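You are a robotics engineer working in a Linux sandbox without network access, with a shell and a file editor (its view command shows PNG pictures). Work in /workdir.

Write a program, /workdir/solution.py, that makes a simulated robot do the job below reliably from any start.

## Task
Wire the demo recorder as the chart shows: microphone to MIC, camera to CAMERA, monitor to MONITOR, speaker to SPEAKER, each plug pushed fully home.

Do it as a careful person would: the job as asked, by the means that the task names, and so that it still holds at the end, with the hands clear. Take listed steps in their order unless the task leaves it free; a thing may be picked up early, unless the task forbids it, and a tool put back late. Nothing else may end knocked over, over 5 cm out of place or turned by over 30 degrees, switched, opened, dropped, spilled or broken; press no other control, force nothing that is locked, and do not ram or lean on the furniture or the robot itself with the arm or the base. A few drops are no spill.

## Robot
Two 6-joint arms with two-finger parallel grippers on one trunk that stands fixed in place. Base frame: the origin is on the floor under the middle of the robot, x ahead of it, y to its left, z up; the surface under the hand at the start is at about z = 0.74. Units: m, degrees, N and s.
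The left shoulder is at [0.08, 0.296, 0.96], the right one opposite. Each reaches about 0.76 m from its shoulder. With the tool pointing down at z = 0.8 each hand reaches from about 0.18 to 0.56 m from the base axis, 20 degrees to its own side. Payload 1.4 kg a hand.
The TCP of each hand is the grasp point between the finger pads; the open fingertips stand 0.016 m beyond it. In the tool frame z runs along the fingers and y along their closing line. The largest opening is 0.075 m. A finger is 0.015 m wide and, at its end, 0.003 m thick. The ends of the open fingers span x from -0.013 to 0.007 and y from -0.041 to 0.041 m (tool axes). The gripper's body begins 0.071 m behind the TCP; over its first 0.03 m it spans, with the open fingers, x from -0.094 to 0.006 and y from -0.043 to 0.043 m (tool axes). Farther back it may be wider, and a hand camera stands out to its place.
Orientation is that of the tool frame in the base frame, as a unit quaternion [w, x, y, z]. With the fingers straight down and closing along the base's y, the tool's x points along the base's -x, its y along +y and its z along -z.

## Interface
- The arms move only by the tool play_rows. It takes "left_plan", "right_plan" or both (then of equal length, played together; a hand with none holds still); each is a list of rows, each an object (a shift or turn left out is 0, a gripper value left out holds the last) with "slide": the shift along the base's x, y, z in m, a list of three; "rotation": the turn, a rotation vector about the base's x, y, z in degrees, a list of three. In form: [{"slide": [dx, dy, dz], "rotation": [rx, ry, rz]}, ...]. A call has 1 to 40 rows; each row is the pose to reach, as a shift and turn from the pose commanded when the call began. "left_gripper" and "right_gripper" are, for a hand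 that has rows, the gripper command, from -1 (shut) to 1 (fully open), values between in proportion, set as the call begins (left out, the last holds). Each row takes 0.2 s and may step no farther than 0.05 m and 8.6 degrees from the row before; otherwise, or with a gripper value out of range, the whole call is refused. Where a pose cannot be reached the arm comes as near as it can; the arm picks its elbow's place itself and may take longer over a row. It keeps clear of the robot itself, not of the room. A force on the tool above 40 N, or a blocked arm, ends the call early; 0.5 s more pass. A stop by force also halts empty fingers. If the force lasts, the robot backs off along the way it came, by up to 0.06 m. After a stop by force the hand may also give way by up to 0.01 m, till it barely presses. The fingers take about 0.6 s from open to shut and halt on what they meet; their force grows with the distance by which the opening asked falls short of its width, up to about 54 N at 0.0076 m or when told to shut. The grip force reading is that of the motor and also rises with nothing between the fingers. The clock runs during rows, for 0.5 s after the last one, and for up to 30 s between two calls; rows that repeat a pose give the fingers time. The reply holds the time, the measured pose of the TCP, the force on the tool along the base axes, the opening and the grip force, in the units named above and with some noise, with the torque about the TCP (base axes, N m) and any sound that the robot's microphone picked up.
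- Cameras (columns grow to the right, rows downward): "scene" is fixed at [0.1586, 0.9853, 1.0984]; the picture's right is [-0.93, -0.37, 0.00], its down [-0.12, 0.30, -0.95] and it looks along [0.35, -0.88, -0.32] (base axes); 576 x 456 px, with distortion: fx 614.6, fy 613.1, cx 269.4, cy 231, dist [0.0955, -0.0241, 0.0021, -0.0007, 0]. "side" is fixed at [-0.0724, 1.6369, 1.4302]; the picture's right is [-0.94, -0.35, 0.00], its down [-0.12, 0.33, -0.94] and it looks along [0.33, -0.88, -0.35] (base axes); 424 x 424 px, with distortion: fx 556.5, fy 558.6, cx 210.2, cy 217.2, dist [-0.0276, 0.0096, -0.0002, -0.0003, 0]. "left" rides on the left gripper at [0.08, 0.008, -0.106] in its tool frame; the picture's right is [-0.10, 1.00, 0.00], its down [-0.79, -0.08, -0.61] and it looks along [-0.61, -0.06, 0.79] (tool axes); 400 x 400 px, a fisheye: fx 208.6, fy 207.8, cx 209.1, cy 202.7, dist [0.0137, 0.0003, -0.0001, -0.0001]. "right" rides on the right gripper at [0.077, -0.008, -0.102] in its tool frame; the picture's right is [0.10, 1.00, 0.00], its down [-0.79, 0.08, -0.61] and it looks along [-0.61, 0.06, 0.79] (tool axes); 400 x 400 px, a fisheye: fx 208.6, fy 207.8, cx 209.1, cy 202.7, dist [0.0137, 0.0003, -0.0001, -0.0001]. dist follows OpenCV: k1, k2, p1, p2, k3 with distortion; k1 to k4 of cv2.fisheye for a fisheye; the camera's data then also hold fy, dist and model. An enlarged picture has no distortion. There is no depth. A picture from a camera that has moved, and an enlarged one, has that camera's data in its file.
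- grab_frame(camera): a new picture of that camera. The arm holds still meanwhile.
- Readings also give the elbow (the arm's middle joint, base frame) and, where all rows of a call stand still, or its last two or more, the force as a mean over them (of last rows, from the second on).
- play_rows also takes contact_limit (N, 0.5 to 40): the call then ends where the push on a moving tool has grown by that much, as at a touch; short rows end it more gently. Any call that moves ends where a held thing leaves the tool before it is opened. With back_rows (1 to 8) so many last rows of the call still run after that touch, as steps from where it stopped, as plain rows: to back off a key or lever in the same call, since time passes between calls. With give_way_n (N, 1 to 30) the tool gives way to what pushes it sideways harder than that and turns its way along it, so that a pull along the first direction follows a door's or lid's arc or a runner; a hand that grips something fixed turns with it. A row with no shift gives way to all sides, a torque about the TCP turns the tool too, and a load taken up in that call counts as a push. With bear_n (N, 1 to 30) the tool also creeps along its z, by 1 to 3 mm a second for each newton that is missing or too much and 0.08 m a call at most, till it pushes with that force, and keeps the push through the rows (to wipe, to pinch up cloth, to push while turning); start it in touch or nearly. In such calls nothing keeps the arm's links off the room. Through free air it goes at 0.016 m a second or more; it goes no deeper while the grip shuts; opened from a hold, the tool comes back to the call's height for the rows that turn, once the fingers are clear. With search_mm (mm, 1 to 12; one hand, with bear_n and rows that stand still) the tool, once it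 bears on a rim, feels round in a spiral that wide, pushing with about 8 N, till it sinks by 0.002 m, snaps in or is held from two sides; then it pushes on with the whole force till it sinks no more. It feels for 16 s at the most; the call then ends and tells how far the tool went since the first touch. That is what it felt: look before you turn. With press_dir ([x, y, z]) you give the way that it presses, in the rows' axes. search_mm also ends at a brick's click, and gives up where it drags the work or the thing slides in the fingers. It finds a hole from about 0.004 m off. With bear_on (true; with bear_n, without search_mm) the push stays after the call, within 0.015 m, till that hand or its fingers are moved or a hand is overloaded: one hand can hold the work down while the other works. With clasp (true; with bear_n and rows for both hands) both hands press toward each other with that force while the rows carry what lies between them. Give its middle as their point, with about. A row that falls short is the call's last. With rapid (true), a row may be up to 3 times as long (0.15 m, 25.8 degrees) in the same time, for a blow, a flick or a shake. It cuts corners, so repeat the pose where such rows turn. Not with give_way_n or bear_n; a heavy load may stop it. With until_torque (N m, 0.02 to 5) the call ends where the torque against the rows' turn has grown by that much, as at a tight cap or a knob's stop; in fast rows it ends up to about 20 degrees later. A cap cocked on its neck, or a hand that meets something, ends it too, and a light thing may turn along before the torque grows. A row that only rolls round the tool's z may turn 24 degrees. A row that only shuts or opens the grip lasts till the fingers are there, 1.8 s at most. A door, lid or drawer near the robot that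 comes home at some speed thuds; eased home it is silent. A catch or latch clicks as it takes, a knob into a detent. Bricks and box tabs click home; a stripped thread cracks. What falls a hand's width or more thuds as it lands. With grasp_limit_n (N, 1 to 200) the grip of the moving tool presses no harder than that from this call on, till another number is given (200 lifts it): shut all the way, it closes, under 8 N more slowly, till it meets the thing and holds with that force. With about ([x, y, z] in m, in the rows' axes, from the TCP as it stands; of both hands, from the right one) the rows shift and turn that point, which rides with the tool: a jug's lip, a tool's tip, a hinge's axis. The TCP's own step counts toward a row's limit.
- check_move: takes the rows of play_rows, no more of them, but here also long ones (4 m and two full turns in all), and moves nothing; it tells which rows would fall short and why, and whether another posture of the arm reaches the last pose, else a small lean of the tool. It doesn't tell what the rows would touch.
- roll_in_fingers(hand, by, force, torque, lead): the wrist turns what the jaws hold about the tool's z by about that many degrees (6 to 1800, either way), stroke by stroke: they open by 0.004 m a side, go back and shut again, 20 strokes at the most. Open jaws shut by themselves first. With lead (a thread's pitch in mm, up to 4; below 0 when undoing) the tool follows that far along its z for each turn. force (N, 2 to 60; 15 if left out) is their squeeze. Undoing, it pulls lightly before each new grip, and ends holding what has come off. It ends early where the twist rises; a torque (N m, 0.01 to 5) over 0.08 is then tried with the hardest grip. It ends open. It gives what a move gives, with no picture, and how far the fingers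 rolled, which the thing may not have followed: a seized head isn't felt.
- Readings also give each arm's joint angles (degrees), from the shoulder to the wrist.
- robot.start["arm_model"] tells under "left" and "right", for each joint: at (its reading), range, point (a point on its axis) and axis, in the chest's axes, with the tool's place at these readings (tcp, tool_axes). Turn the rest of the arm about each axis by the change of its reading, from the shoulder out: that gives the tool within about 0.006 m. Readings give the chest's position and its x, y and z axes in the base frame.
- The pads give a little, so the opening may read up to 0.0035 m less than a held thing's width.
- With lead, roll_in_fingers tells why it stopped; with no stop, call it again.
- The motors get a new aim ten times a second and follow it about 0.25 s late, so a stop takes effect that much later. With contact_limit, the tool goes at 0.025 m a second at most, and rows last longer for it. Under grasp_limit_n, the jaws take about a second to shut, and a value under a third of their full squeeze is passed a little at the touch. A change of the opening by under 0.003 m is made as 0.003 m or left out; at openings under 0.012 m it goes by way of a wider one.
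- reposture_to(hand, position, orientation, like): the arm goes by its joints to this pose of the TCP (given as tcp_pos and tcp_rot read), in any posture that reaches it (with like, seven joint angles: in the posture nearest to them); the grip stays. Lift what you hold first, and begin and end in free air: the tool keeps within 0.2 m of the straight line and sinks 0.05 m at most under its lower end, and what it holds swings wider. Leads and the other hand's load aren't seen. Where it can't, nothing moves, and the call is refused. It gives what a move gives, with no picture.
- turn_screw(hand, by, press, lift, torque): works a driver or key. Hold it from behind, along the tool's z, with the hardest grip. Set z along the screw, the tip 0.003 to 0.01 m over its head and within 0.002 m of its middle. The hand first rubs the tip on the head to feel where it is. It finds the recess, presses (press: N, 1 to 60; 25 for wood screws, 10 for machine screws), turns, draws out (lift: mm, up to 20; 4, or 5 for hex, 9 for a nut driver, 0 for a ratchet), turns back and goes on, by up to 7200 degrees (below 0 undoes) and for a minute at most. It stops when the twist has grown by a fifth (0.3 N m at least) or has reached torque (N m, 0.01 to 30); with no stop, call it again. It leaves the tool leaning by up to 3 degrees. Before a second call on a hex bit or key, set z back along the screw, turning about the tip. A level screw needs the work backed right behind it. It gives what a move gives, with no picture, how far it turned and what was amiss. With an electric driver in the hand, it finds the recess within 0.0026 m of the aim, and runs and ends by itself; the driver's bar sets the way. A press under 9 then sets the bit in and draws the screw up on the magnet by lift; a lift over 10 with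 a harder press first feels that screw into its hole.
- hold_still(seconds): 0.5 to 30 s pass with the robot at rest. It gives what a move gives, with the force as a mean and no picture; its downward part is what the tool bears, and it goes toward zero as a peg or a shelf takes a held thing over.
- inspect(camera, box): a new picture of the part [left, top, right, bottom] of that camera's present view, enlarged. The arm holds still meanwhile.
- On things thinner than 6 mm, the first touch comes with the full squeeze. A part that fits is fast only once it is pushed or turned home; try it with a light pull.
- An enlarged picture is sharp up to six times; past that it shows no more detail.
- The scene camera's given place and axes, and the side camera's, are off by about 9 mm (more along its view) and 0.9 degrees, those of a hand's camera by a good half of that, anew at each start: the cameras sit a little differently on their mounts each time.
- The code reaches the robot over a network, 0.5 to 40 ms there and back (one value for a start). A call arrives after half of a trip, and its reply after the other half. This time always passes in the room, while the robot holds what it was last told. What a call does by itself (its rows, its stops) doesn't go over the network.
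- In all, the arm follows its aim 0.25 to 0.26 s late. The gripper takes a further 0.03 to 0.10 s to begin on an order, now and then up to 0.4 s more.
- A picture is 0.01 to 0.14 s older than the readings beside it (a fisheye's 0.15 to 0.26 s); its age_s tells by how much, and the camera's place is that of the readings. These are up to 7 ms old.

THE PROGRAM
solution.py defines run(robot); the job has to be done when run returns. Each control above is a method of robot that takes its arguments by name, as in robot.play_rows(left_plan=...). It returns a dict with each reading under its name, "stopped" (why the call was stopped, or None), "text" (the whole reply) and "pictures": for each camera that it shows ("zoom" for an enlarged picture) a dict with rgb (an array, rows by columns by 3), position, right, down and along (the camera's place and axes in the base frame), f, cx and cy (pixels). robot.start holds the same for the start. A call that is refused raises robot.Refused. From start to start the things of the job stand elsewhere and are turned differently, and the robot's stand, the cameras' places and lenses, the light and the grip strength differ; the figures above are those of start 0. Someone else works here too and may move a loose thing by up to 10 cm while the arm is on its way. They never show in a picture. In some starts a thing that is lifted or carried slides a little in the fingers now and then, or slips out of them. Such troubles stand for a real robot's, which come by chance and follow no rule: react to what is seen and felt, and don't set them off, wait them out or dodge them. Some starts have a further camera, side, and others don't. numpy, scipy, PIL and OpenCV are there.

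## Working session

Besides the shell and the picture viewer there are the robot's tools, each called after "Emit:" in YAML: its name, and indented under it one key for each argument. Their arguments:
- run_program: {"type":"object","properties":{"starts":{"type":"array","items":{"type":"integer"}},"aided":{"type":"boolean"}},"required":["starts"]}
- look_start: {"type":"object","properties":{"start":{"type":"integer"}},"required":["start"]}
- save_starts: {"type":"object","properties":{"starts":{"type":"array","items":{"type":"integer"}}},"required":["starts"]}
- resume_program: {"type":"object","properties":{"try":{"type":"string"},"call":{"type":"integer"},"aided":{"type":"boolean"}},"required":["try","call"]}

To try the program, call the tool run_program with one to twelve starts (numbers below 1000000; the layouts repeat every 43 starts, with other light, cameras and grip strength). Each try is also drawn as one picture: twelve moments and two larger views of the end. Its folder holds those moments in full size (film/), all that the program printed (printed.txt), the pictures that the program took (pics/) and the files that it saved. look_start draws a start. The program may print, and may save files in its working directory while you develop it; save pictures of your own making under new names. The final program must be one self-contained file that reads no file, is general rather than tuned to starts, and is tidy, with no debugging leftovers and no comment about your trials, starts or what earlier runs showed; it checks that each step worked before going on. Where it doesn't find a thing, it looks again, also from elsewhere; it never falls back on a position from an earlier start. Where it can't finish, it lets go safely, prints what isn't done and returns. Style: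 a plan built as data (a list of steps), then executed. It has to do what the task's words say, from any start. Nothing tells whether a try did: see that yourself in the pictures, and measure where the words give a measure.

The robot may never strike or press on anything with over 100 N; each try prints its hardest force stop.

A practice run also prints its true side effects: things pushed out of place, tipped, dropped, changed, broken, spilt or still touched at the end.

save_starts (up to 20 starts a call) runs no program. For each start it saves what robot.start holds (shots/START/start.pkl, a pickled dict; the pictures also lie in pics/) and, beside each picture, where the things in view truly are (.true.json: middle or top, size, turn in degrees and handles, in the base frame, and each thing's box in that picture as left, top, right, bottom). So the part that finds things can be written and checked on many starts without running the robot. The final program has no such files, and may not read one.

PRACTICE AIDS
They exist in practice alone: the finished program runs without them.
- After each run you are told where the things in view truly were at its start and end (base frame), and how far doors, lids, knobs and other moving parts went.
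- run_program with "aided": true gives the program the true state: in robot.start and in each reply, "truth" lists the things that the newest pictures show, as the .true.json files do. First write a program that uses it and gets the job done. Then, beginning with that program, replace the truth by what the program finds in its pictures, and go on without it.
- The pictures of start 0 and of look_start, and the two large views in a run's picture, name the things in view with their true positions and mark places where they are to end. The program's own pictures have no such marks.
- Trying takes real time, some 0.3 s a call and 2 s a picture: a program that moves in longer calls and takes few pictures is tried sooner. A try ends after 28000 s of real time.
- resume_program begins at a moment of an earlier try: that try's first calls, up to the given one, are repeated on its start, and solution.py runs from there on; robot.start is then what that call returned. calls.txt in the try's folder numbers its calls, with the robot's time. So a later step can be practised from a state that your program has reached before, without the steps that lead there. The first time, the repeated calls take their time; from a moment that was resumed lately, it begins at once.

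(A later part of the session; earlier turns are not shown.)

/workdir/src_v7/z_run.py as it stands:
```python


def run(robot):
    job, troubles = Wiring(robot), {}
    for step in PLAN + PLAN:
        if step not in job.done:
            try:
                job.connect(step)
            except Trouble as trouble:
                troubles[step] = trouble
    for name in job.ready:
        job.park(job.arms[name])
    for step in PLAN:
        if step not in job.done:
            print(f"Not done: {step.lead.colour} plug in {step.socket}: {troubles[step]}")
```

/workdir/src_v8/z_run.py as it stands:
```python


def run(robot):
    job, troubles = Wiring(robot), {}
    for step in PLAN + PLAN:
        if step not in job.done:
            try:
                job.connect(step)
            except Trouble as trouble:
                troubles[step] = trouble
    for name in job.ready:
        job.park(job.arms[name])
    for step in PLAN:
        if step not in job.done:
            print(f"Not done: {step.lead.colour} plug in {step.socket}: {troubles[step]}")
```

```bash
cd /workdir; cat src/e_job.py | head -420
```

```text
# ---------------------------------------------------------------- the job

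# One plug to put in: the hand, the lead, the socket, and the side (1 is left) from which the plug comes. A plug that
# can't be taken from behind as it lies is first laid down at `stage` (x, y, heading). The first plug of a lead draws
# that along the line `track` (x, z), so that the second plug comes to lie under it. A `neighbour` is a lead that still
# lies loose beside it, and may be in the way.
Connect = namedtuple("Connect", "hand lead socket side stage track neighbour", defaults=(None, None))
# A lead to lift from its side of the devices, carry along `track` with the grip at `heading`, and lay out before the
# devices, with one plug at `place` and the other to the right of it.
Fetch = namedtuple("Fetch", "hand lead side track heading place")

TWO_HANDED_PLAN = [Connect("left", RED, "MIC", 1, (-0.135, 0.22, -50), (-0.12, 0.15), GREY),
                   Connect("left", RED, "microphone", 1, (-0.11, 0.24, 30)),
                   Connect("left", GREY, "CAMERA", 1, (-0.135, 0.32, -50), (-0.14, 0.15)),
                   Connect("left", GREY, "camera", 1, (-0.14, 0.2, 20)),
                   Connect("right", BLACK, "MONITOR", -1, (-0.135, -0.2, 50), (-0.12, 0.15), GREEN),
                   Connect("right", BLACK, "monitor", -1, (-0.11, -0.21, -30)),
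                   Connect("right", GREEN, "SPEAKER", -1, (-0.135, -0.26, 50), (-0.12, 0.15)),
                   Connect("right", GREEN, "speaker", -1, (-0.115, -0.25, -30))]
# For a bench that is turned so far to the left that the right arm reaches no socket.
LEFT_HANDED_PLAN = [Fetch("left", RED, 1, (-0.04, 0.37), -90, (-0.13, -0.06)),
                    Connect("left", RED, "microphone", -1, (-0.12, -0.03, 20), (-0.047, 0.085)),
                    Connect("left", RED, "MIC", -1, (-0.1, 0.0, -50)),
                    Fetch("left", GREY, 1, (-0.04, 0.37), -90, (-0.13, -0.1)),
                    Connect("left", GREY, "camera", -1, (-0.12, -0.07, 20), (-0.075, 0.15)),
                    Connect("left", GREY, "CAMERA", -1, (-0.11, -0.07, -50)),
                    Fetch("right", BLACK, -1, (-0.11, 0.35), -20, (-0.1, -0.07)),
                    Connect("left", BLACK, "MONITOR", -1, (-0.11, -0.08, 10), (-0.1, 0.15)),
                    Connect("left", BLACK, "monitor", -1, (-0.11, -0.22, -30)),
                    Connect("left", GREEN, "SPEAKER", -1, (-0.12, -0.26, 0), (-0.1, 0.15)),
                    Connect("left", GREEN, "speaker", -1, (-0.115, -0.27, -30))]

# Ways to hold a plug from behind, best first: the grip's pitch on it, and how far behind the middle of its body the
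# fingers pinch it. A steep hand needs less room, but meets the device while the plug is still `short` of home.
Hold = namedtuple("Hold", "pitch pinch short")
HOLDS = [Hold(0, 0.007, 0), Hold(-6, 0.007, 0), Hold(-12, 0.007, 0), Hold(-15, 0.009, 0), Hold(-17, 0.011, 0),
         Hold(-20, 0.013, 0), Hold(-22, 0.002, 0.011), Hold(-28, -0.001, 0.017)]

# How far a plug may be from where it is thought to be: along, across and up; roll, pitch and heading.
ON_BENCH = np.array((0.005, 0.005, 0.0005, DEG, DEG, 10 * DEG))
IN_FINGERS = (0.002, 0.0003, 0.0012, DEG, 4 * DEG, 0.7 * DEG)
IN_SOCKET = (0.004, 0.0005, 0.0005, DEG, DEG, DEG)
# The way of the upper plug while a hanging lead is laid out along x.
LAYING = ((0.25, 0, 0.3), (0.18, 0, 0.21), (0.1, 0, 0.11), (0, 0, 0.04))
DROOP = np.array([0, 0, 0.0007])
AHEAD, ACROSS = np.array([1.0, 0, 0]), np.array([0, 1.0, 1])
FORCES = (4, 7, 11, 15, 18, 20, 25, 29, 31, 31, 31)
STEADY_FORCE = 20
BENDING = np.array([0.00029, 0, 0.00019])
ROCKING = np.array([(0, 0, 0), (0, 0, -3), (0, 0, -4), (0, 0, 0), (0, 0, 3), (0, 0, 0), (0, 2, -1), (0, 2.5, 0),
                    (0, 0, 0), (0, -2, -1), (0, -2.5, 0), (0, 0, 0)])


def socket_pose(name):
    return level(0, SOCKETS[name][0] / 1000, SOCKET_HEIGHT, 0)


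def tip_of(lead):
    return pose((BODY_END + lead.pin_length, 0, 0))


def held_in(hold):
    """The pose in the grip of a plug that is held so."""
    return grip_pose(0, 0, 0, 0, -hold.pitch) @ pose((hold.pinch, 0, 0))


def behind(hold):
    """The grip's heading on a plug that is taken for this hold, and its place along that."""
    return 0, 0.001 - hold.pinch


def raised(grip, height):
    return pose((0, 0, height)) @ grip


def on_bench(grip, opening):
    """The same pose at the height where the fingertips touch the bench."""
    ends = corners((-0.0055, 0.0065), (-opening / 2, opening / 2), (0.0155,))
    return raised(grip, -apply(grip @ TOOL_IN_GRIP, ends)[:, 2].min())


def is_home(plug, snapped):
    """A plug is home if it snapped and stayed, or if its body is flush with the panel."""
    return plug is not None and -plug[0, 3] - BODY_END < (0.005 if snapped else 0.0005)


def among_devices(plug):
    """Whether a plug's cable leads straight in between the devices."""
    x, y, _ = apply(plug, (-0.1, 0, 0))
    return x > 0 and max(abs(y), abs(plug[1, 3])) < 0.28 and abs(heading_of(plug)) > 150


class Wiring:
    """The state of the job, and the skills that its steps are made of."""

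    def __init__(self, robot):
        self.readings, self.obstacles = dict(robot.start), list(FIXTURES)
        self.arms = {name: Arm(robot, self.readings, name, self.obstacles) for name in ("left", "right")}
        self.robot, self.row, self.ready, self.tipping = robot, None, set(), 1
        self.last_seen, self.plugged, self.lodged, self.lifts, self.cramped = {}, set(), set(), Counter(), False

    # -- getting the bearings

    def find_devices(self, arm):
        """Looks at the panels from a safe distance until their lettering is recognised."""
        views = [View(picture) for name, picture in self.readings["pictures"].items() if name != "side"]
        for attempt in range(9):
            rows = [self.row] if self.row is not None and attempt < 3 else guess_rows(views)
            if not rows:
                x, y = ((0.3, 0.27), (0.34, 0.15), (0.24, 0.42))[attempt % 3]
                with suppress(Trouble):
                    arm.go(raised(arm.grip, 1.05 - arm.tool_read[2, 3]),
                           inverse(arm.row) @ grip_pose(x, arm.side * y, 1.05, 0, -20))
                views = [View(self.robot.grab_frame(camera=name)["pictures"][name]) for name in ("scene", *self.arms)]
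                continue
            row = rows[attempt // 3 % len(rows)]
            for each in self.arms.values():
                if each.name not in self.ready:
                    each.assume(row)
                if each is not arm:
                    self.park(each)
            with suppress(Trouble):
                arm.travel(arm.nearest(-0.13, arm.side * (0.13, 0.03, 0.22)[attempt % 3], 0.17, 0, 4))
            view = arm.look()
            for turn in (0, 6, -6, 12, -12):
                arm.assume(row @ level(0, 0, 0, turn))
                if arm.register(view, 0.08, 8):
                    row = arm.tool_read @ GRIP_IN_TOOL @ inverse(arm.grip)
                    self.row = level(*row[:2, 3], BENCH_HEIGHT, heading_of(row))
                    return
            view.frame = view.read
            views.append(view)
        raise Trouble("the devices were not found")

    def calibrate(self, arm):
        """Teaches the arm where its camera and its fingertips truly are."""
        self.find_devices(arm)
        side, tips, sights = arm.side, False, 0
        for x, y, z, heading, pitch in ((-0.1, 0.05, 0.12, 0, 0), (-0.11, 0.2, 0.08, 0, -32), (-0.1, 0.26, 0.12, 0, 0),
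                                        (-0.12, 0.3, 0.08, -40, 0), (-0.12, 0.1, 0.08, 45, 0),
                                        (-0.13, 0.02, 0.07, 0, -32), (-0.09, 0.17, 0.05, 0, 0)):
            try:
                arm.travel(arm.nearest(x, side * y, z, side * heading, pitch))
            except Trouble:
                continue
            sights += arm.register(arm.look(), 0.03)
            over_bench = pitch < 0 and arm.grip[0, 3] + 0.9 * arm.grip[2, 3] < -0.03
            tips = tips or over_bench and arm.calibrate_fingertips()
        if sights < 3 or not tips:
            raise Trouble(f"the {arm.name} arm could not get its bearings")
        self.ready.add(arm.name)

    def choose_plan(self):
        """The plan that suits the place of the devices."""
        left, right = self.arms.values()
        with suppress(Trouble):
            self.calibrate(left)
        if self.row is None:
            self.find_devices(left)
        right.assume(self.row)
        grip = socket_pose("MONITOR") @ inverse(held_in(HOLDS[0]) @ pose(BODY_END * AHEAD))
        return TWO_HANDED_PLAN if right.room(grip, 0) > 0.02 else LEFT_HANDED_PLAN

    # -- finding a plug

    def masked(self, arm, view, margin=0.002):
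        """Mask of what the hand, the devices and the seated plugs cover in a picture."""
        boxes = [np.array(box) + (-0.003, 0.003) for box in self.obstacles]
        parts = [corners(xs, ys, zs) for xs, span, zs in boxes
                 for cuts in [np.linspace(*span, 1 + int(np.ptp(span) / 0.08 + 1))] for ys in zip(cuts, cuts[1:])]
        return arm.hidden(view, margin) | view.cover(parts)

    def look_down(self, arm, x, y, height):
        """Brings the camera over a place on the bench, as nearly as the arm can."""
        for up, back, heading, pitch in itertools.product((0, 0.04), (-0.02, 0.03, -0.07, 0.08, 0.13),
                                                          (0, 35 * arm.side, arm.azimuth((x, y))), (-32, -17, -2)):
            grip = level(x, y, height + up, heading) @ grip_pose(-back, 0, 0, 0, pitch)
            if arm.suits(grip, FULL_OPENING, 0.025, 0.015):
                return arm.travel(grip, FULL_OPENING)
        raise Trouble("no view of that place")

    def survey(self, arm, lead, place, height):
        """Looks down on a place: likely poses of this lead's plugs round it."""
        try:
            self.look_down(arm, *place, height)
        except Trouble:
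            return []
        view = arm.look()
        arm.register(view)
        return [guess for _, guess in spot_plugs(view, lead, self.masked(arm, view))]

    def identify(self, arm, lead, guess):
        """The exact pose of a plug that lies about there, or None if there is none."""
        view = arm.zoom(guess[:3, 3], 0.05)
        hidden, fits = self.masked(arm, view), []
        for flip in (0, 180):
            plug, agreed = fit_lying(view, lead, guess @ level(0, 0, 0, flip), ON_BENCH, hidden)
            behind = level(*plug[:2, 3], plug[2, 3] - 0.002, heading_of(plug))
            cable = plastic_on(view, lead, hidden, behind, (-0.043, -0.031), (-0.007, 0.008))
            fits.append((agreed + 0.4 * cable.max(1).mean(), agreed, plug))
        _, agreed, plug = max(fits, key=lambda one: one[0])
        return plug if agreed > 0.6 else None

    def find_plug(self, arm, lead, side, first, usual):
        """A loose plug of the lead: the one that was last seen or, of an untouched lead, the one toward the robot."""
        spare = None
        expected = self.last_seen.get(lead, np.array((-0.25, usual[1]) if first else usual))
        elsewhere = np.array([(-0.1, 0.27), (-0.08, 0.47), (-0.1, 0.1), (0.08, 0.42), (-0.1, -0.05)]) * (1, side)
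        for count, place in enumerate([self.last_seen.get(lead, usual), usual, *elsewhere]):
            guesses = self.survey(arm, lead, place, 0.1 if count < 2 else 0.14)
            for guess in sorted(guesses, key=lambda one: np.linalg.norm(one[:2, 3] - expected)):
                if np.linalg.norm(guess[:2, 3] - place) > 0.07:
                    place = guess[:2, 3]
                    guess = min(self.survey(arm, lead, place, 0.1), default=guess,
                                key=lambda one: np.linalg.norm(one[:2, 3] - place))
                plug = self.identify(arm, lead, guess)
                if plug is not None and (not first or plug[0, 3] < 0.03 or abs(heading_of(plug)) > 90):
                    self.last_seen[lead] = plug[:2, 3]
                    return plug
                spare = spare if plug is None else plug
        if spare is None:
            raise Trouble(f"no loose {lead.colour} plug was found")
        return spare

    def in_the_way(self, arm, step, plug):
        """Whether the neighbouring lead lies where the fingers will close on this plug, or where it is to be laid."""
        view = arm.look()
        hidden, half = self.masked(arm, view), step.lead.body[0] / 2 + 0.011
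        near = [plastic_on(view, step.neighbour, hidden, level(*plug[:3, 3], heading_of(plug)), xs, (-width, width))
                for xs, width in (((-0.02, BODY_END - 0.002), half), ((-0.055, -0.02), 0.01))]
        return (sum((patch > 0.6).sum() for patch in near) > 25
                or any(score > 0.6 and abs(other[1, 3]) < abs(step.stage[1]) + 0.06
                       for score, other in spot_plugs(view, step.neighbour, hidden)))

    def crossed(self, arm, step):
        """Whether the two leads touch, while the neighbour's near plug is free to be lifted."""
        self.look_down(arm, 0.055, 0.41 * arm.side, 0.22)
        arm.locate()
        patch = level(0, 0.42 * arm.side, 0.003, 0), (-0.16, 0.3), (-0.16, 0.16)
        views = [arm.zoom((x, 0.42 * arm.side, 0), 0.14) for x in (-0.03, 0.19)]
        own, other = (np.max([plastic_on(view, lead, self.masked(arm, view), *patch) for view in views], axis=0) > 0.6
                      for lead in (step.lead, step.neighbour))
        other = streaks(other)
        apart = cv2.distanceTransform(np.uint8(~other), cv2.DIST_L2, 3)
        contacts = np.argwhere(streaks(own & (apart > 2.5)) & (apart < 8))
        return len(contacts) > 20 and np.linalg.norm(contacts - np.argwhere(other)[0], axis=1).min() > 50

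    # -- taking and laying down

    def choose_grasp(self, arm, lead, plug, ways, pitches, rolls, skews):
        """The least awkward free and reachable pose of the grip on a lying plug, or None.

        A way to take it is the grip's heading on the plug and its place along that.
        """
        options, stubborn = itertools.product(ways, pitches, rolls, skews), 14 if lead.body[0] > 0.02 else 45
        for (flip, along), pitch, roll, skew in sorted(options, key=lambda one: (
                15 * (abs(one[0][1]) > 0.008) * (one[0][0] > 0) + 2.5 * abs(one[2]) + abs(one[3]) + 2.5 * max(0, abs(one[3]) - stubborn))):
            x, y, _ = apply(plug, (along, 0, 0))
            grip = on_bench(grip_pose(x, y, 0, heading_of(plug) + flip + skew, pitch, roll), self.span(lead))
            if all(arm.suits(raised(grip, height), self.span(lead), 0.004) for height in (0, 0.04, 0.07)):
                return grip
        return None

    def any_grasp(self, arm, lead, plug):
        """A pose of the grip in which a plug can at least be moved, from its front if that can be done."""
        grip = self.choose_grasp(arm, lead, plug, ((180, 0), behind(HOLDS[0]), (180, 0.01), (180, -0.011)),
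                                 (-24, -32, -12, 0, 10, 17, -45), (0, 12, -12, 20, -20),
                                 (0, 7, -7, 14, -14, 21, -21, 32, -32, 45, -45))
        if grip is None:
            raise Trouble(f"the {lead.colour} plug is out of reach")
        return raised(grip, 0.0065 * self.cramped)

    @staticmethod
    def span(lead):
        return lead.body[0] + 0.016

    @staticmethod
    def holds(arm, lead):
        return abs(arm.opening + 0.0014 - lead.body[0]) < 0.0016

    def take(self, arm, lead, plug, grip):
        """Picks a plug up from the bench."""
        skew, self.cramped = abs(plug[:2, 0] @ grip[:2, 1]), False
        arm.travel(raised(grip, 0.03), opening=self.span(lead) + 0.03 * max(0, skew - 0.36))
        arm.locate()
        view = arm.zoom(plug[:3, 3], 0.04)
        seen, agreed = fit_lying(view, lead, plug, 0.4 * ON_BENCH, arm.hidden(view, 0.001), (8, 16, 24))
        if agreed < 0.35:
            raise Trouble("the plug is no longer there")
        if agreed > 0.6:
            pitch, heading = np.arcsin(seen[2, 0]) / DEG, heading_of(plug)
            grip = (resting(lead, *seen[:2, 3], heading, pitch * (pitch < -5))
                    @ inverse(resting(lead, *plug[:2, 3], heading)) @ grip)
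        arm.go(raised(grip, 0.012), raised(grip, -0.002), stride=0.01, touching=True)
        if gap(arm.grip, grip)[2] > 0.003:
            raise Cramped("something lies under the fingers")
        arm.set_opening(0)
        if arm.opening > lead.body[0] + 0.0015 + 0.03 * skew * (skew > 0.4):
            raise Cramped("the fingers closed on more than the plug")
        arm.go(raised(grip, 0.035))
        if arm.opening < lead.body[1] - 0.003:
            raise Trouble("the fingers did not get the plug")

    def tip_over(self, arm, lead, grip):
        """Rolls a flat plug that stands between the open fingers onto a broad face, each time to the other side."""
        self.tipping, touch = -self.tipping, (arm.opening - lead.body[1]) / 2
        arc = ((0, 0.013), (touch, 0.014), (touch + 0.011, 0.018), (touch + 0.024, 0.019))
        for way in (self.tipping, -self.tipping):
            path = arm.route([pose(way * aside * grip[:3, 1]) @ raised(grip, up) for aside, up in arc], 0.004, 0.003)
            if path is not None:
                return arm.drive(path)

    def lay_down(self, arm, lead):
        """Lowers the hand to the bench where it is, lets go, sees that the plug lies flat, and rises."""
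        grip, upright = on_bench(arm.grip, self.span(lead)), 0.009 < arm.opening < lead.body[0] - 0.006
        arm.go(raised(grip, 0.012), raised(grip, 0.001), stride=0.015, touching=True)
        arm.set_opening(self.span(lead) + 0.008)
        self.last_seen[lead] = grip[:2, 3]
        if upright:
            self.tip_over(arm, lead, grip)
        arm.go(raised(arm.grip, 0.06))

    def lay_at(self, arm, lead, ways):
        """Carries the held plug along the first of these ways (lists of poses) that is free, and lays it down."""
        for *vias, end in ways:
            end = on_bench(end, self.span(lead))
            if all(arm.suits(raised(end, height), self.span(lead) + 0.008, spare=0.007) for height in (0, 0.03)):
                path = arm.route(vias + [raised(end, 0.03)])
                if path is not None:
                    arm.drive(path)
                    return self.lay_down(arm, lead)
        raise Trouble("there is no room to lay the plug down")

    def turn_round(self, arm, step, plug):
        """Lays a plug where and so that it can be taken from behind."""
        grip = self.any_grasp(arm, step.lead, plug)
        flip = 180 * (plug[:2, 0] @ grip[:2, 0] < 0)
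        heading, pitch, roll = arm.numbers(grip)[3:]
        side, (*stop, wanted) = step.side, step.stage
        via = (-0.14, side * max(side * plug[1, 3], side * stop[1] + 0.1))
        if step.track is None or abs(heading_of(plug)) < 135:
            via = stop
        ahead = arm.azimuth(stop)
        self.take(arm, step.lead, plug, grip)
        self.lay_at(arm, step.lead, ([arm.nearest(*via, 0.05, (heading + end) / 2, min(pitch, -20), arm.opening),
                                      grip_pose(*stop, 0, end, pitch, roll)]
                                     for end in np.linspace(ahead + wrap(wanted + flip - ahead), ahead, 26)))

    def lay_out(self, arm, lead, plug, places, heading):
        """Takes a plug so that its cable leaves at about this heading, hangs that at these places, and lays it down."""
        grip, way = self.any_grasp(arm, lead, plug), []
        from_behind = plug[:2, 0] @ grip[:2, 0] > 0
        for place in places:
            ahead = arm.azimuth(place)
            poses = (grip_pose(*place, ahead, lean) @ level(0, 0, 0, share * wrap(heading + 180 * from_behind - ahead))
                     @ grip_pose(0.04 if from_behind else -0.04, 0, 0, 0, -24)
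                     for lean in range(0, 61, 12) for share in (1, 0.75, 0.5, 0))
            way += itertools.islice((one for one in poses if arm.suits(one, lead.body[0], 0.014, 0.012)), 1)
        self.take(arm, lead, plug, grip)
        arm.go(*way, stride=0.016)
        self.lay_down(arm, lead)

    def lay_aside(self, arm, lead, clear_of):
        """Lifts a whole lead off the bench by its near plug, and lays it out straight, away from a place."""
        self.lifts[lead] += 1
        plug = self.find_plug(arm, lead, arm.side, True, (-0.06, clear_of[1]))
        x, y = plug[:2, 3]
        rise = arm.side * max(arm.side * y, 0.35)
        lift = [(x + 0.05, (y + rise) / 2, 0.15)]
        if among_devices(plug):
            lift = [(-0.1, y, 0.1), (-0.09, y, 0.33), (-0.05, rise, 0.33)]
        lane = pose((-0.1, arm.side * (0.5 if abs(clear_of[1]) < 0.44 else 0.36), 0))
        self.lay_out(arm, lead, plug, [*lift, (0.06, rise, 0.31), *apply(lane, LAYING)], 0)

    # -- putting a plug in

    def choose_hold(self, arm, step, depth, opening):
        """The best hold in which the arm has room for the plug, with its tip so deep in the socket."""
        place = socket_pose(step.socket) @ pose(depth * AHEAD) @ inverse(tip_of(step.lead))
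        holds = [hold for hold in HOLDS if hold.short <= 0.6 * max(0, step.lead.pin_length - max(depth, 0))]
        return max(holds, key=lambda hold: min(arm.room(place @ inverse(held_in(hold)), opening), 0.008))

    def carry(self, arm, step, hold):
        """Brings the held plug before its socket; a first plug draws the lead after it, along the bench."""
        start, end, side = arm.grip[1, 3], socket_pose(step.socket)[1, 3], step.side
        front = arm.nearest(-0.1, end + 0.025 * side, 0.06, 0, -30 + 0.6 * hold.pitch, arm.opening)
        if step.track is None or side * (start - end) < 0.08:
            return arm.travel(front)
        x, z = step.track
        way = [(x, y, z, side * max(-95, side * arm.azimuth((x, y)) - 100), -10 + hold.pitch)
               for y in (start - 0.03 * side, end)] + [(max(x, -0.085), end, min(z, 0.1), -30 * side, -15 + hold.pitch)]
        arm.go(*(arm.nearest(*stop, arm.opening) for stop in way), front)

    def see_hold(self, arm, lead, hold, held, view, grip, spread):
        """The plug's pose in the grip, from a picture of it in the fingers."""
        hidden, best = arm.hidden(view, 0.0005), (held, 0)
        for pitch in (0, 10, -10, 20, -20):
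            plug, agreed = fit_plug(view, lead, grip @ pose(turn=(0, pitch * DEG, 0)) @ held, spread, hidden,
                                    (0.003, 0.002, 0.001, 0.001))
            if agreed > best[1] + 0.15:
                best = inverse(grip) @ plug, agreed
            if best[1] > 0.8:
                break
        held, agreed = best
        *_, high, roll, rise, turn = gap(np.eye(4), inverse(held_in(hold)) @ held) / (1, 1, 1, DEG, DEG, DEG)
        square = np.hypot(roll, turn) < 9 and -(15 if agreed > 0.8 else 9) < rise < 9 and abs(high) < 0.005
        if agreed < 0.5 or not square:
            raise Trouble("the plug has slid in the fingers")
        return held

    def feel(self, arm, tip):
        """The true pose of the plug's tip while the arm bends under its push."""
        for search in (0.015, 0.03, 0.009):
            grip = arm.grip_under_load(search)
            if grip is not None:
                return grip @ tip
        raise Trouble("the panel is out of sight")
```

```bash
cd /workdir; sed -n '420,700p' src/e_job.py; cat src/z_run.py
```

```text
    def push(self, arm, tip, seen, places, forces):
        """Leads the plug's tip, level, from where it was seen through these places, pushing with these forces."""
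        bend, path = arm.grip @ tip @ inverse(seen), [arm.joints]
        strains = [arm.strain((arm.grip @ tip)[:3, 3], force) for force in forces]
        for place in places:
            path.append(arm.joints_for(bend @ pose(place) @ inverse(tip), path[-1])[0])
        arm.follow(np.add(arm.led(path[1:]), strains))

    def stand_off(self, arm, tip, place):
        """Brings the plug's tip to a place: level if the arm has room for that, else nose down."""
        poses = [grip_pose(*place, 0, pitch) @ inverse(tip) for pitch in (0, -6, -12, -20, -30)]
        arm.go(next((grip for grip in poses if arm.suits(grip, arm.opening, 0.004, 0.003)), poses[0]), stride=0.008)

    def touch(self, arm, lead, tip, place):
        """Brings the plug's tip straight up to a place on the panel and sets it on lightly; its pose there."""
        for distance in (0.026, 0.016, 0.006):
            self.stand_off(arm, tip, place - distance * AHEAD)
            if distance < 0.02:
                arm.locate(0.007)
        if not self.holds(arm, lead):
            raise Trouble("the plug has slipped out")
        self.push(arm, tip, arm.grip @ tip, place + np.outer(np.arange(-3, 4) * 0.001, AHEAD),
                  np.outer((0, 0, 0, 0, 1, 2.5, FORCES[0]), AHEAD))
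        return self.feel(arm, tip)

    def measure_hold(self, arm, step, hold, held):
        """Where the plug truly sits in the grip: seen against the bench, and its tip touched on the panel."""
        lead, above = step.lead, socket_pose(step.socket)[:3, 3] + (0, 0, 0.01)
        if not self.holds(arm, lead):
            raise Trouble("the plug has slipped out")
        view, grip = arm.zoom(apply(arm.grip @ held, (0.004, 0, 0)), 0.032), arm.grip
        held = self.see_hold(arm, lead, hold, held, view, grip, IN_FINGERS)
        for _ in range(3):
            seen = self.touch(arm, lead, held @ tip_of(lead), above)[:3, 3]
            arm.relax()
            clear = 0.005 < seen[2] - SOCKET_HEIGHT < 0.02
            if clear:
                held = self.see_hold(arm, lead, hold, held @ pose(-seen[0] * AHEAD), view, grip,
                                     (0.0003, *IN_FINGERS[1:]))
            if clear and seen[0] < 0.0045:
                return held
            above = above + (0, 0, 0.8 * (SOCKET_HEIGHT + 0.01 - seen[2]))
        raise Missed("the plug's tip did not meet the panel")

    def enter(self, arm, lead, tip, centre):
        """Feels for the socket with the plug's tip until that sinks in; its pose then."""
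        share, aim = np.linspace(0, 1, 36), centre
        spiral = np.sin(np.pi * share)[:, None] * np.c_[0 * share, np.cos(24 * share), np.sin(24 * share)]
        for radius in (0.0025, 0.003, 0.004, 0.004, 0.006, 0.009):
            seen = self.touch(arm, lead, tip, aim)
            miss = (seen[:3, 3] - centre) * ACROSS
            if seen[0, 3] < lead.entry and np.linalg.norm(miss) < radius:
                self.push(arm, tip, seen, centre + radius * spiral, np.outer([2.5] * 35 + [FORCES[0]], AHEAD))
                seen = self.feel(arm, tip)
            if seen[0, 3] > lead.entry and np.linalg.norm((seen[:3, 3] - centre) * ACROSS) < 0.006:
                return seen
            aim = aim - 0.7 * miss
            arm.relax()
        raise Missed("the plug did not find the socket")

    def press_home(self, arm, step, hold, tip, seen):
        """Feeds the plug in with no more force than it takes, rocking it where it sticks, till it snaps home.

        The snap can come a little before the end, so the push goes on till the plug sinks no more.
        """
        centre = socket_pose(step.socket)[:3, 3] + DROOP
        level_now, held_force, stride = 0, FORCES[0], 0.003
        deepest = step.lead.pin_length + (-hold.short - 0.004 if hold.short else 0.005)
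        for _ in range(40):
            force, depth, snapped = FORCES[level_now], seen[0, 3], arm.heard_snap
            if snapped:
                forces = np.outer([np.clip(force, 15, STEADY_FORCE)] * 2, AHEAD)
            elif force > STEADY_FORCE:
                aside = (0, 0, 2 * (level_now % 3 - 1) * (force == FORCES[-1]))
                forces = np.outer((18, force, force, force, 16), AHEAD) + aside
            else:
                forces = force * AHEAD + (ROCKING if force > 12 else ROCKING[:1])
            places = centre + (depth + stride) * AHEAD + np.outer(forces[:, 0] - held_force, BENDING)
            held_force = 0
            with suppress(Trouble):
                self.push(arm, tip, seen, places, forces)
                held_force = forces[-1, 0]
            seen = self.feel(arm, tip)
            sunk = seen[0, 3] - depth
            stride = 0.002 if arm.heard_snap else np.clip(1.3 * sunk, 0.002, 0.006)
            level_now += sunk < 0.0012 and not arm.heard_snap
            if seen[0, 3] > 0.003:
                self.lodged.add(step)
            elif force > 12 and step not in self.lodged:
                arm.relax()
                raise Missed("the plug stood on the socket's rim")
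            if snapped and sunk < 0.0006 or level_now == len(FORCES) or seen[0, 3] > deepest:
                break
        arm.relax()

    def insert(self, arm, step, hold, held):
        """Carries the held plug to its socket, finds that with its tip, and pushes the plug in."""
        centre, arm.heard_snap = socket_pose(step.socket)[:3, 3] + DROOP, False
        for tries_left in (2, 1, 0):
            self.carry(arm, step, hold)
            try:
                held = self.measure_hold(arm, step, hold, held)
                tip = held @ tip_of(step.lead)
                return self.press_home(arm, step, hold, tip, self.enter(arm, step.lead, tip, centre))
            except Missed:
                if not tries_left:
                    raise
                tip = held @ tip_of(step.lead)
                self.stand_off(arm, tip, (arm.grip @ tip)[:3, 3] - 0.025 * AHEAD)

    def let_go(self, arm, step):
        """Leaves the plug in its socket; True if it is home."""
        arm.set_opening(self.span(step.lead))
        x, y, z, heading, pitch, _ = arm.numbers(arm.grip)
        arm.go(arm.nearest(x - 0.02, y, z + 0.05, heading, pitch, arm.opening))
        return is_home(self.seen_in_socket(arm, step), arm.heard_snap)

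    def seen_in_socket(self, arm, step):
        """The pose of the plug that sticks in the step's socket, or None."""
        lead, home, fits = step.lead, socket_pose(step.socket) @ pose((-BODY_END, 0, 0)), [(None, 0)]
        for x, aside, z, pitch in ((-0.075, 0, 0.095, -18), (-0.06, -0.015, 0.11, -28), (-0.04, 0.015, 0.12, -32)):
            try:
                arm.travel(arm.nearest(x, home[1, 3] + aside, z, 0, pitch), FULL_OPENING)
            except Trouble:
                continue
            if not arm.locate(0.007):
                continue
            view = arm.zoom(apply(home, (-0.01, 0, 0)), 0.045)
            for out in np.arange(0, lead.pin_length, 0.006):
                fits.append(fit_plug(view, lead, home @ pose(-out * AHEAD), IN_SOCKET, arm.hidden(view, 0.001)))
            if max(agreed for _, agreed in fits) > 0.8:
                break
        plug, agreed = max(fits, key=lambda result: result[1])
        return plug if agreed > 0.55 else None

    def push_again(self, arm, step, plug):
        """Takes a plug that sticks in its socket and pushes it home."""
        hold = self.choose_hold(arm, step, (plug @ tip_of(step.lead))[0, 3], self.span(step.lead))
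        grip, tip = pose(plug[:3, 3]) @ inverse(held_in(hold)), held_in(hold) @ tip_of(step.lead)
        arm.go(raised(grip, 0.03), opening=self.span(step.lead))
        for height in (0.008, 0):
            arm.locate()
            arm.go(raised(grip, height), stride=0.008)
        arm.set_opening(0)
        if not self.holds(arm, step.lead):
            raise Trouble("the fingers did not get the plug")
        arm.heard_snap = False
        self.press_home(arm, step, hold, tip, self.feel(arm, tip))

    # -- the steps of the plan

    def recover(self, arm, step):
        """After a mishap: lays down what the hand holds, or leaves it in its socket, and lifts the hand."""
        arm.relax()
        holding = arm.opening > 0.003 and arm.reading("finger_force") > 20
        if holding and step not in self.lodged and not self.cramped:
            with suppress(Trouble):
                x, y, _, heading = arm.numbers(arm.grip)[:4]
                self.lay_at(arm, step.lead, ([grip_pose(np.clip(x, -0.14, limit), y, 0, heading, pitch)]
                                             for pitch in (0, -12, -24, -32)
                                             for limit in (-0.1 if abs(y) < 0.33 else x, -0.085, -0.07)))
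        if arm.reading("finger_force") > 20 and arm.opening > 0.003:
            self.last_seen[step.lead] = arm.grip[:2, 3]
        arm.set_opening(max(arm.opening, self.span(step.lead)))
        with suppress(Trouble):
            arm.go(raised(arm.grip, max(0.005, 0.07 - arm.grip[2, 3])))

    def fetch(self, arm, step):
        """One try at fetching a lead; True once it is seen to lie in its place."""
        if step.lead in self.plugged:
            return True
        plug = self.find_plug(arm, step.lead, step.side, True, (-0.06, 0.36 * step.side))
        x, y = plug[:2, 3]
        if x < 0 and abs(y - step.place[1]) < 0.1:
            return True
        laying, (ahead, height) = apply(level(*step.place, 0, -90), LAYING), step.track
        lift = [(x + 0.05, y, 0.14), (ahead + 0.07, y, 0.23), (ahead + 0.08, y, height), (ahead, y, height),
                (ahead, (y + laying[0, 1]) / 2, height)]
        self.lay_out(arm, step.lead, plug, [*lift, *laying], step.heading)
        return False

    def connect(self, arm, step):
        """One try at putting a plug in; True once it is seen to be home."""
        plug = self.seen_in_socket(arm, step) if step in self.lodged else None
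        if plug is not None:
            if is_home(plug, False):
                return True
            self.push_again(arm, step, plug)
            return self.let_go(arm, step)
        self.lodged.discard(step)
        first = step.track is not None
        usual = (-0.06, 0.39 * step.side) if first else step.stage[:2]
        plug = self.find_plug(arm, step.lead, step.side, first, usual)
        if first and among_devices(plug) and self.lifts[step.lead] < 5:
            self.lay_aside(arm, step.lead, plug[:2, 3])
            return False
        if step.neighbour and self.lifts[step.neighbour] < 3:
            if self.in_the_way(arm, step, plug) or self.crossed(arm, step):
                self.lay_aside(arm, step.neighbour, plug[:2, 3])
                return False
            self.lifts[step.neighbour] = 3
        hold = self.choose_hold(arm, step, -0.006, step.lead.body[0])
        grip = self.choose_grasp(arm, step.lead, plug, [behind(hold)], hold.pitch + np.array((0, 5, -3)), [0],
                                 (0, 7, -7, 14, -14, 21, -21))
        if grip is None or plug[2, 2] < 0.5 or self.cramped or first and abs(heading_of(plug)) > 145:
            self.turn_round(arm, step, plug)
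            return False
        held = inverse(grip) @ level(*grip[:2, 3], step.lead.body[1] / 2, heading_of(grip)) @ pose(hold.pinch * AHEAD)
        self.take(arm, step.lead, plug, grip)
        self.insert(arm, step, hold, held)
        return self.let_go(arm, step)

    def carry_out(self, step):
        """Carries out one step of the plan, beginning it anew after a mishap."""
        arm, trouble, plugging = self.arms[step.hand], Trouble("it did not get there"), isinstance(step, Connect)
        if plugging and step.track is None and step.lead not in self.plugged:
            raise Trouble("the lead's other plug is not in")
        if arm.name not in self.ready:
            self.calibrate(arm)
        for other in self.arms.values():
            if other is not arm:
                self.park(other)
        self.cramped = False
        for _ in range(10):
            try:
                if (self.connect if plugging else self.fetch)(arm, step):
                    break
            except Trouble as mishap:
                trouble, self.cramped = mishap, isinstance(mishap, Cramped)
                with suppress(Trouble):
                    self.recover(arm, step)
        else:
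            raise trouble
        if plugging:
            y = socket_pose(step.socket)[1, 3]
            self.obstacles.append(((-0.05, 0), (y - 0.011, y + 0.011), (0.03, 0.048)))
            self.last_seen.pop(step.lead, None)
            self.plugged.add(step.lead)

    def park(self, arm):
        """Swings an arm to its side, high over the bench and clear of the devices."""
        if arm.side * arm.tool_read[1, 3] > 0.38 and arm.tool_read[2, 3] > BENCH_HEIGHT + 0.17:
            if arm.clearance(arm.grip, arm.opening) > 0.02:
                return
        for x, y, z in ((0.28, 0.45, 0.95), (0.06, 0.57, 0.95), (0.2, 0.42, 0.97)):
            grip = inverse(arm.row) @ grip_pose(x, arm.side * y, z, 20 * arm.side, -32)
            if arm.suits(grip, FULL_OPENING, 0.03):
                with suppress(Trouble):
                    return arm.travel(grip, FULL_OPENING)


def run(robot):
    job = Wiring(robot)
    try:
        plan = job.choose_plan()
    except Trouble as trouble:
        print(f"Not done: no plug is in, because {trouble}")
        return
    left, troubles = list(plan), {}
    for step in plan + plan:
        if step in left:
            try:
                job.carry_out(step)
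                left.remove(step)
            except Trouble as trouble:
                troubles[step] = trouble
    for name in job.ready:
        job.park(job.arms[name])
    for step in left:
        if isinstance(step, Connect):
            print(f"Not done: {step.lead.colour} plug in {step.socket}: {troubles[step]}")
```

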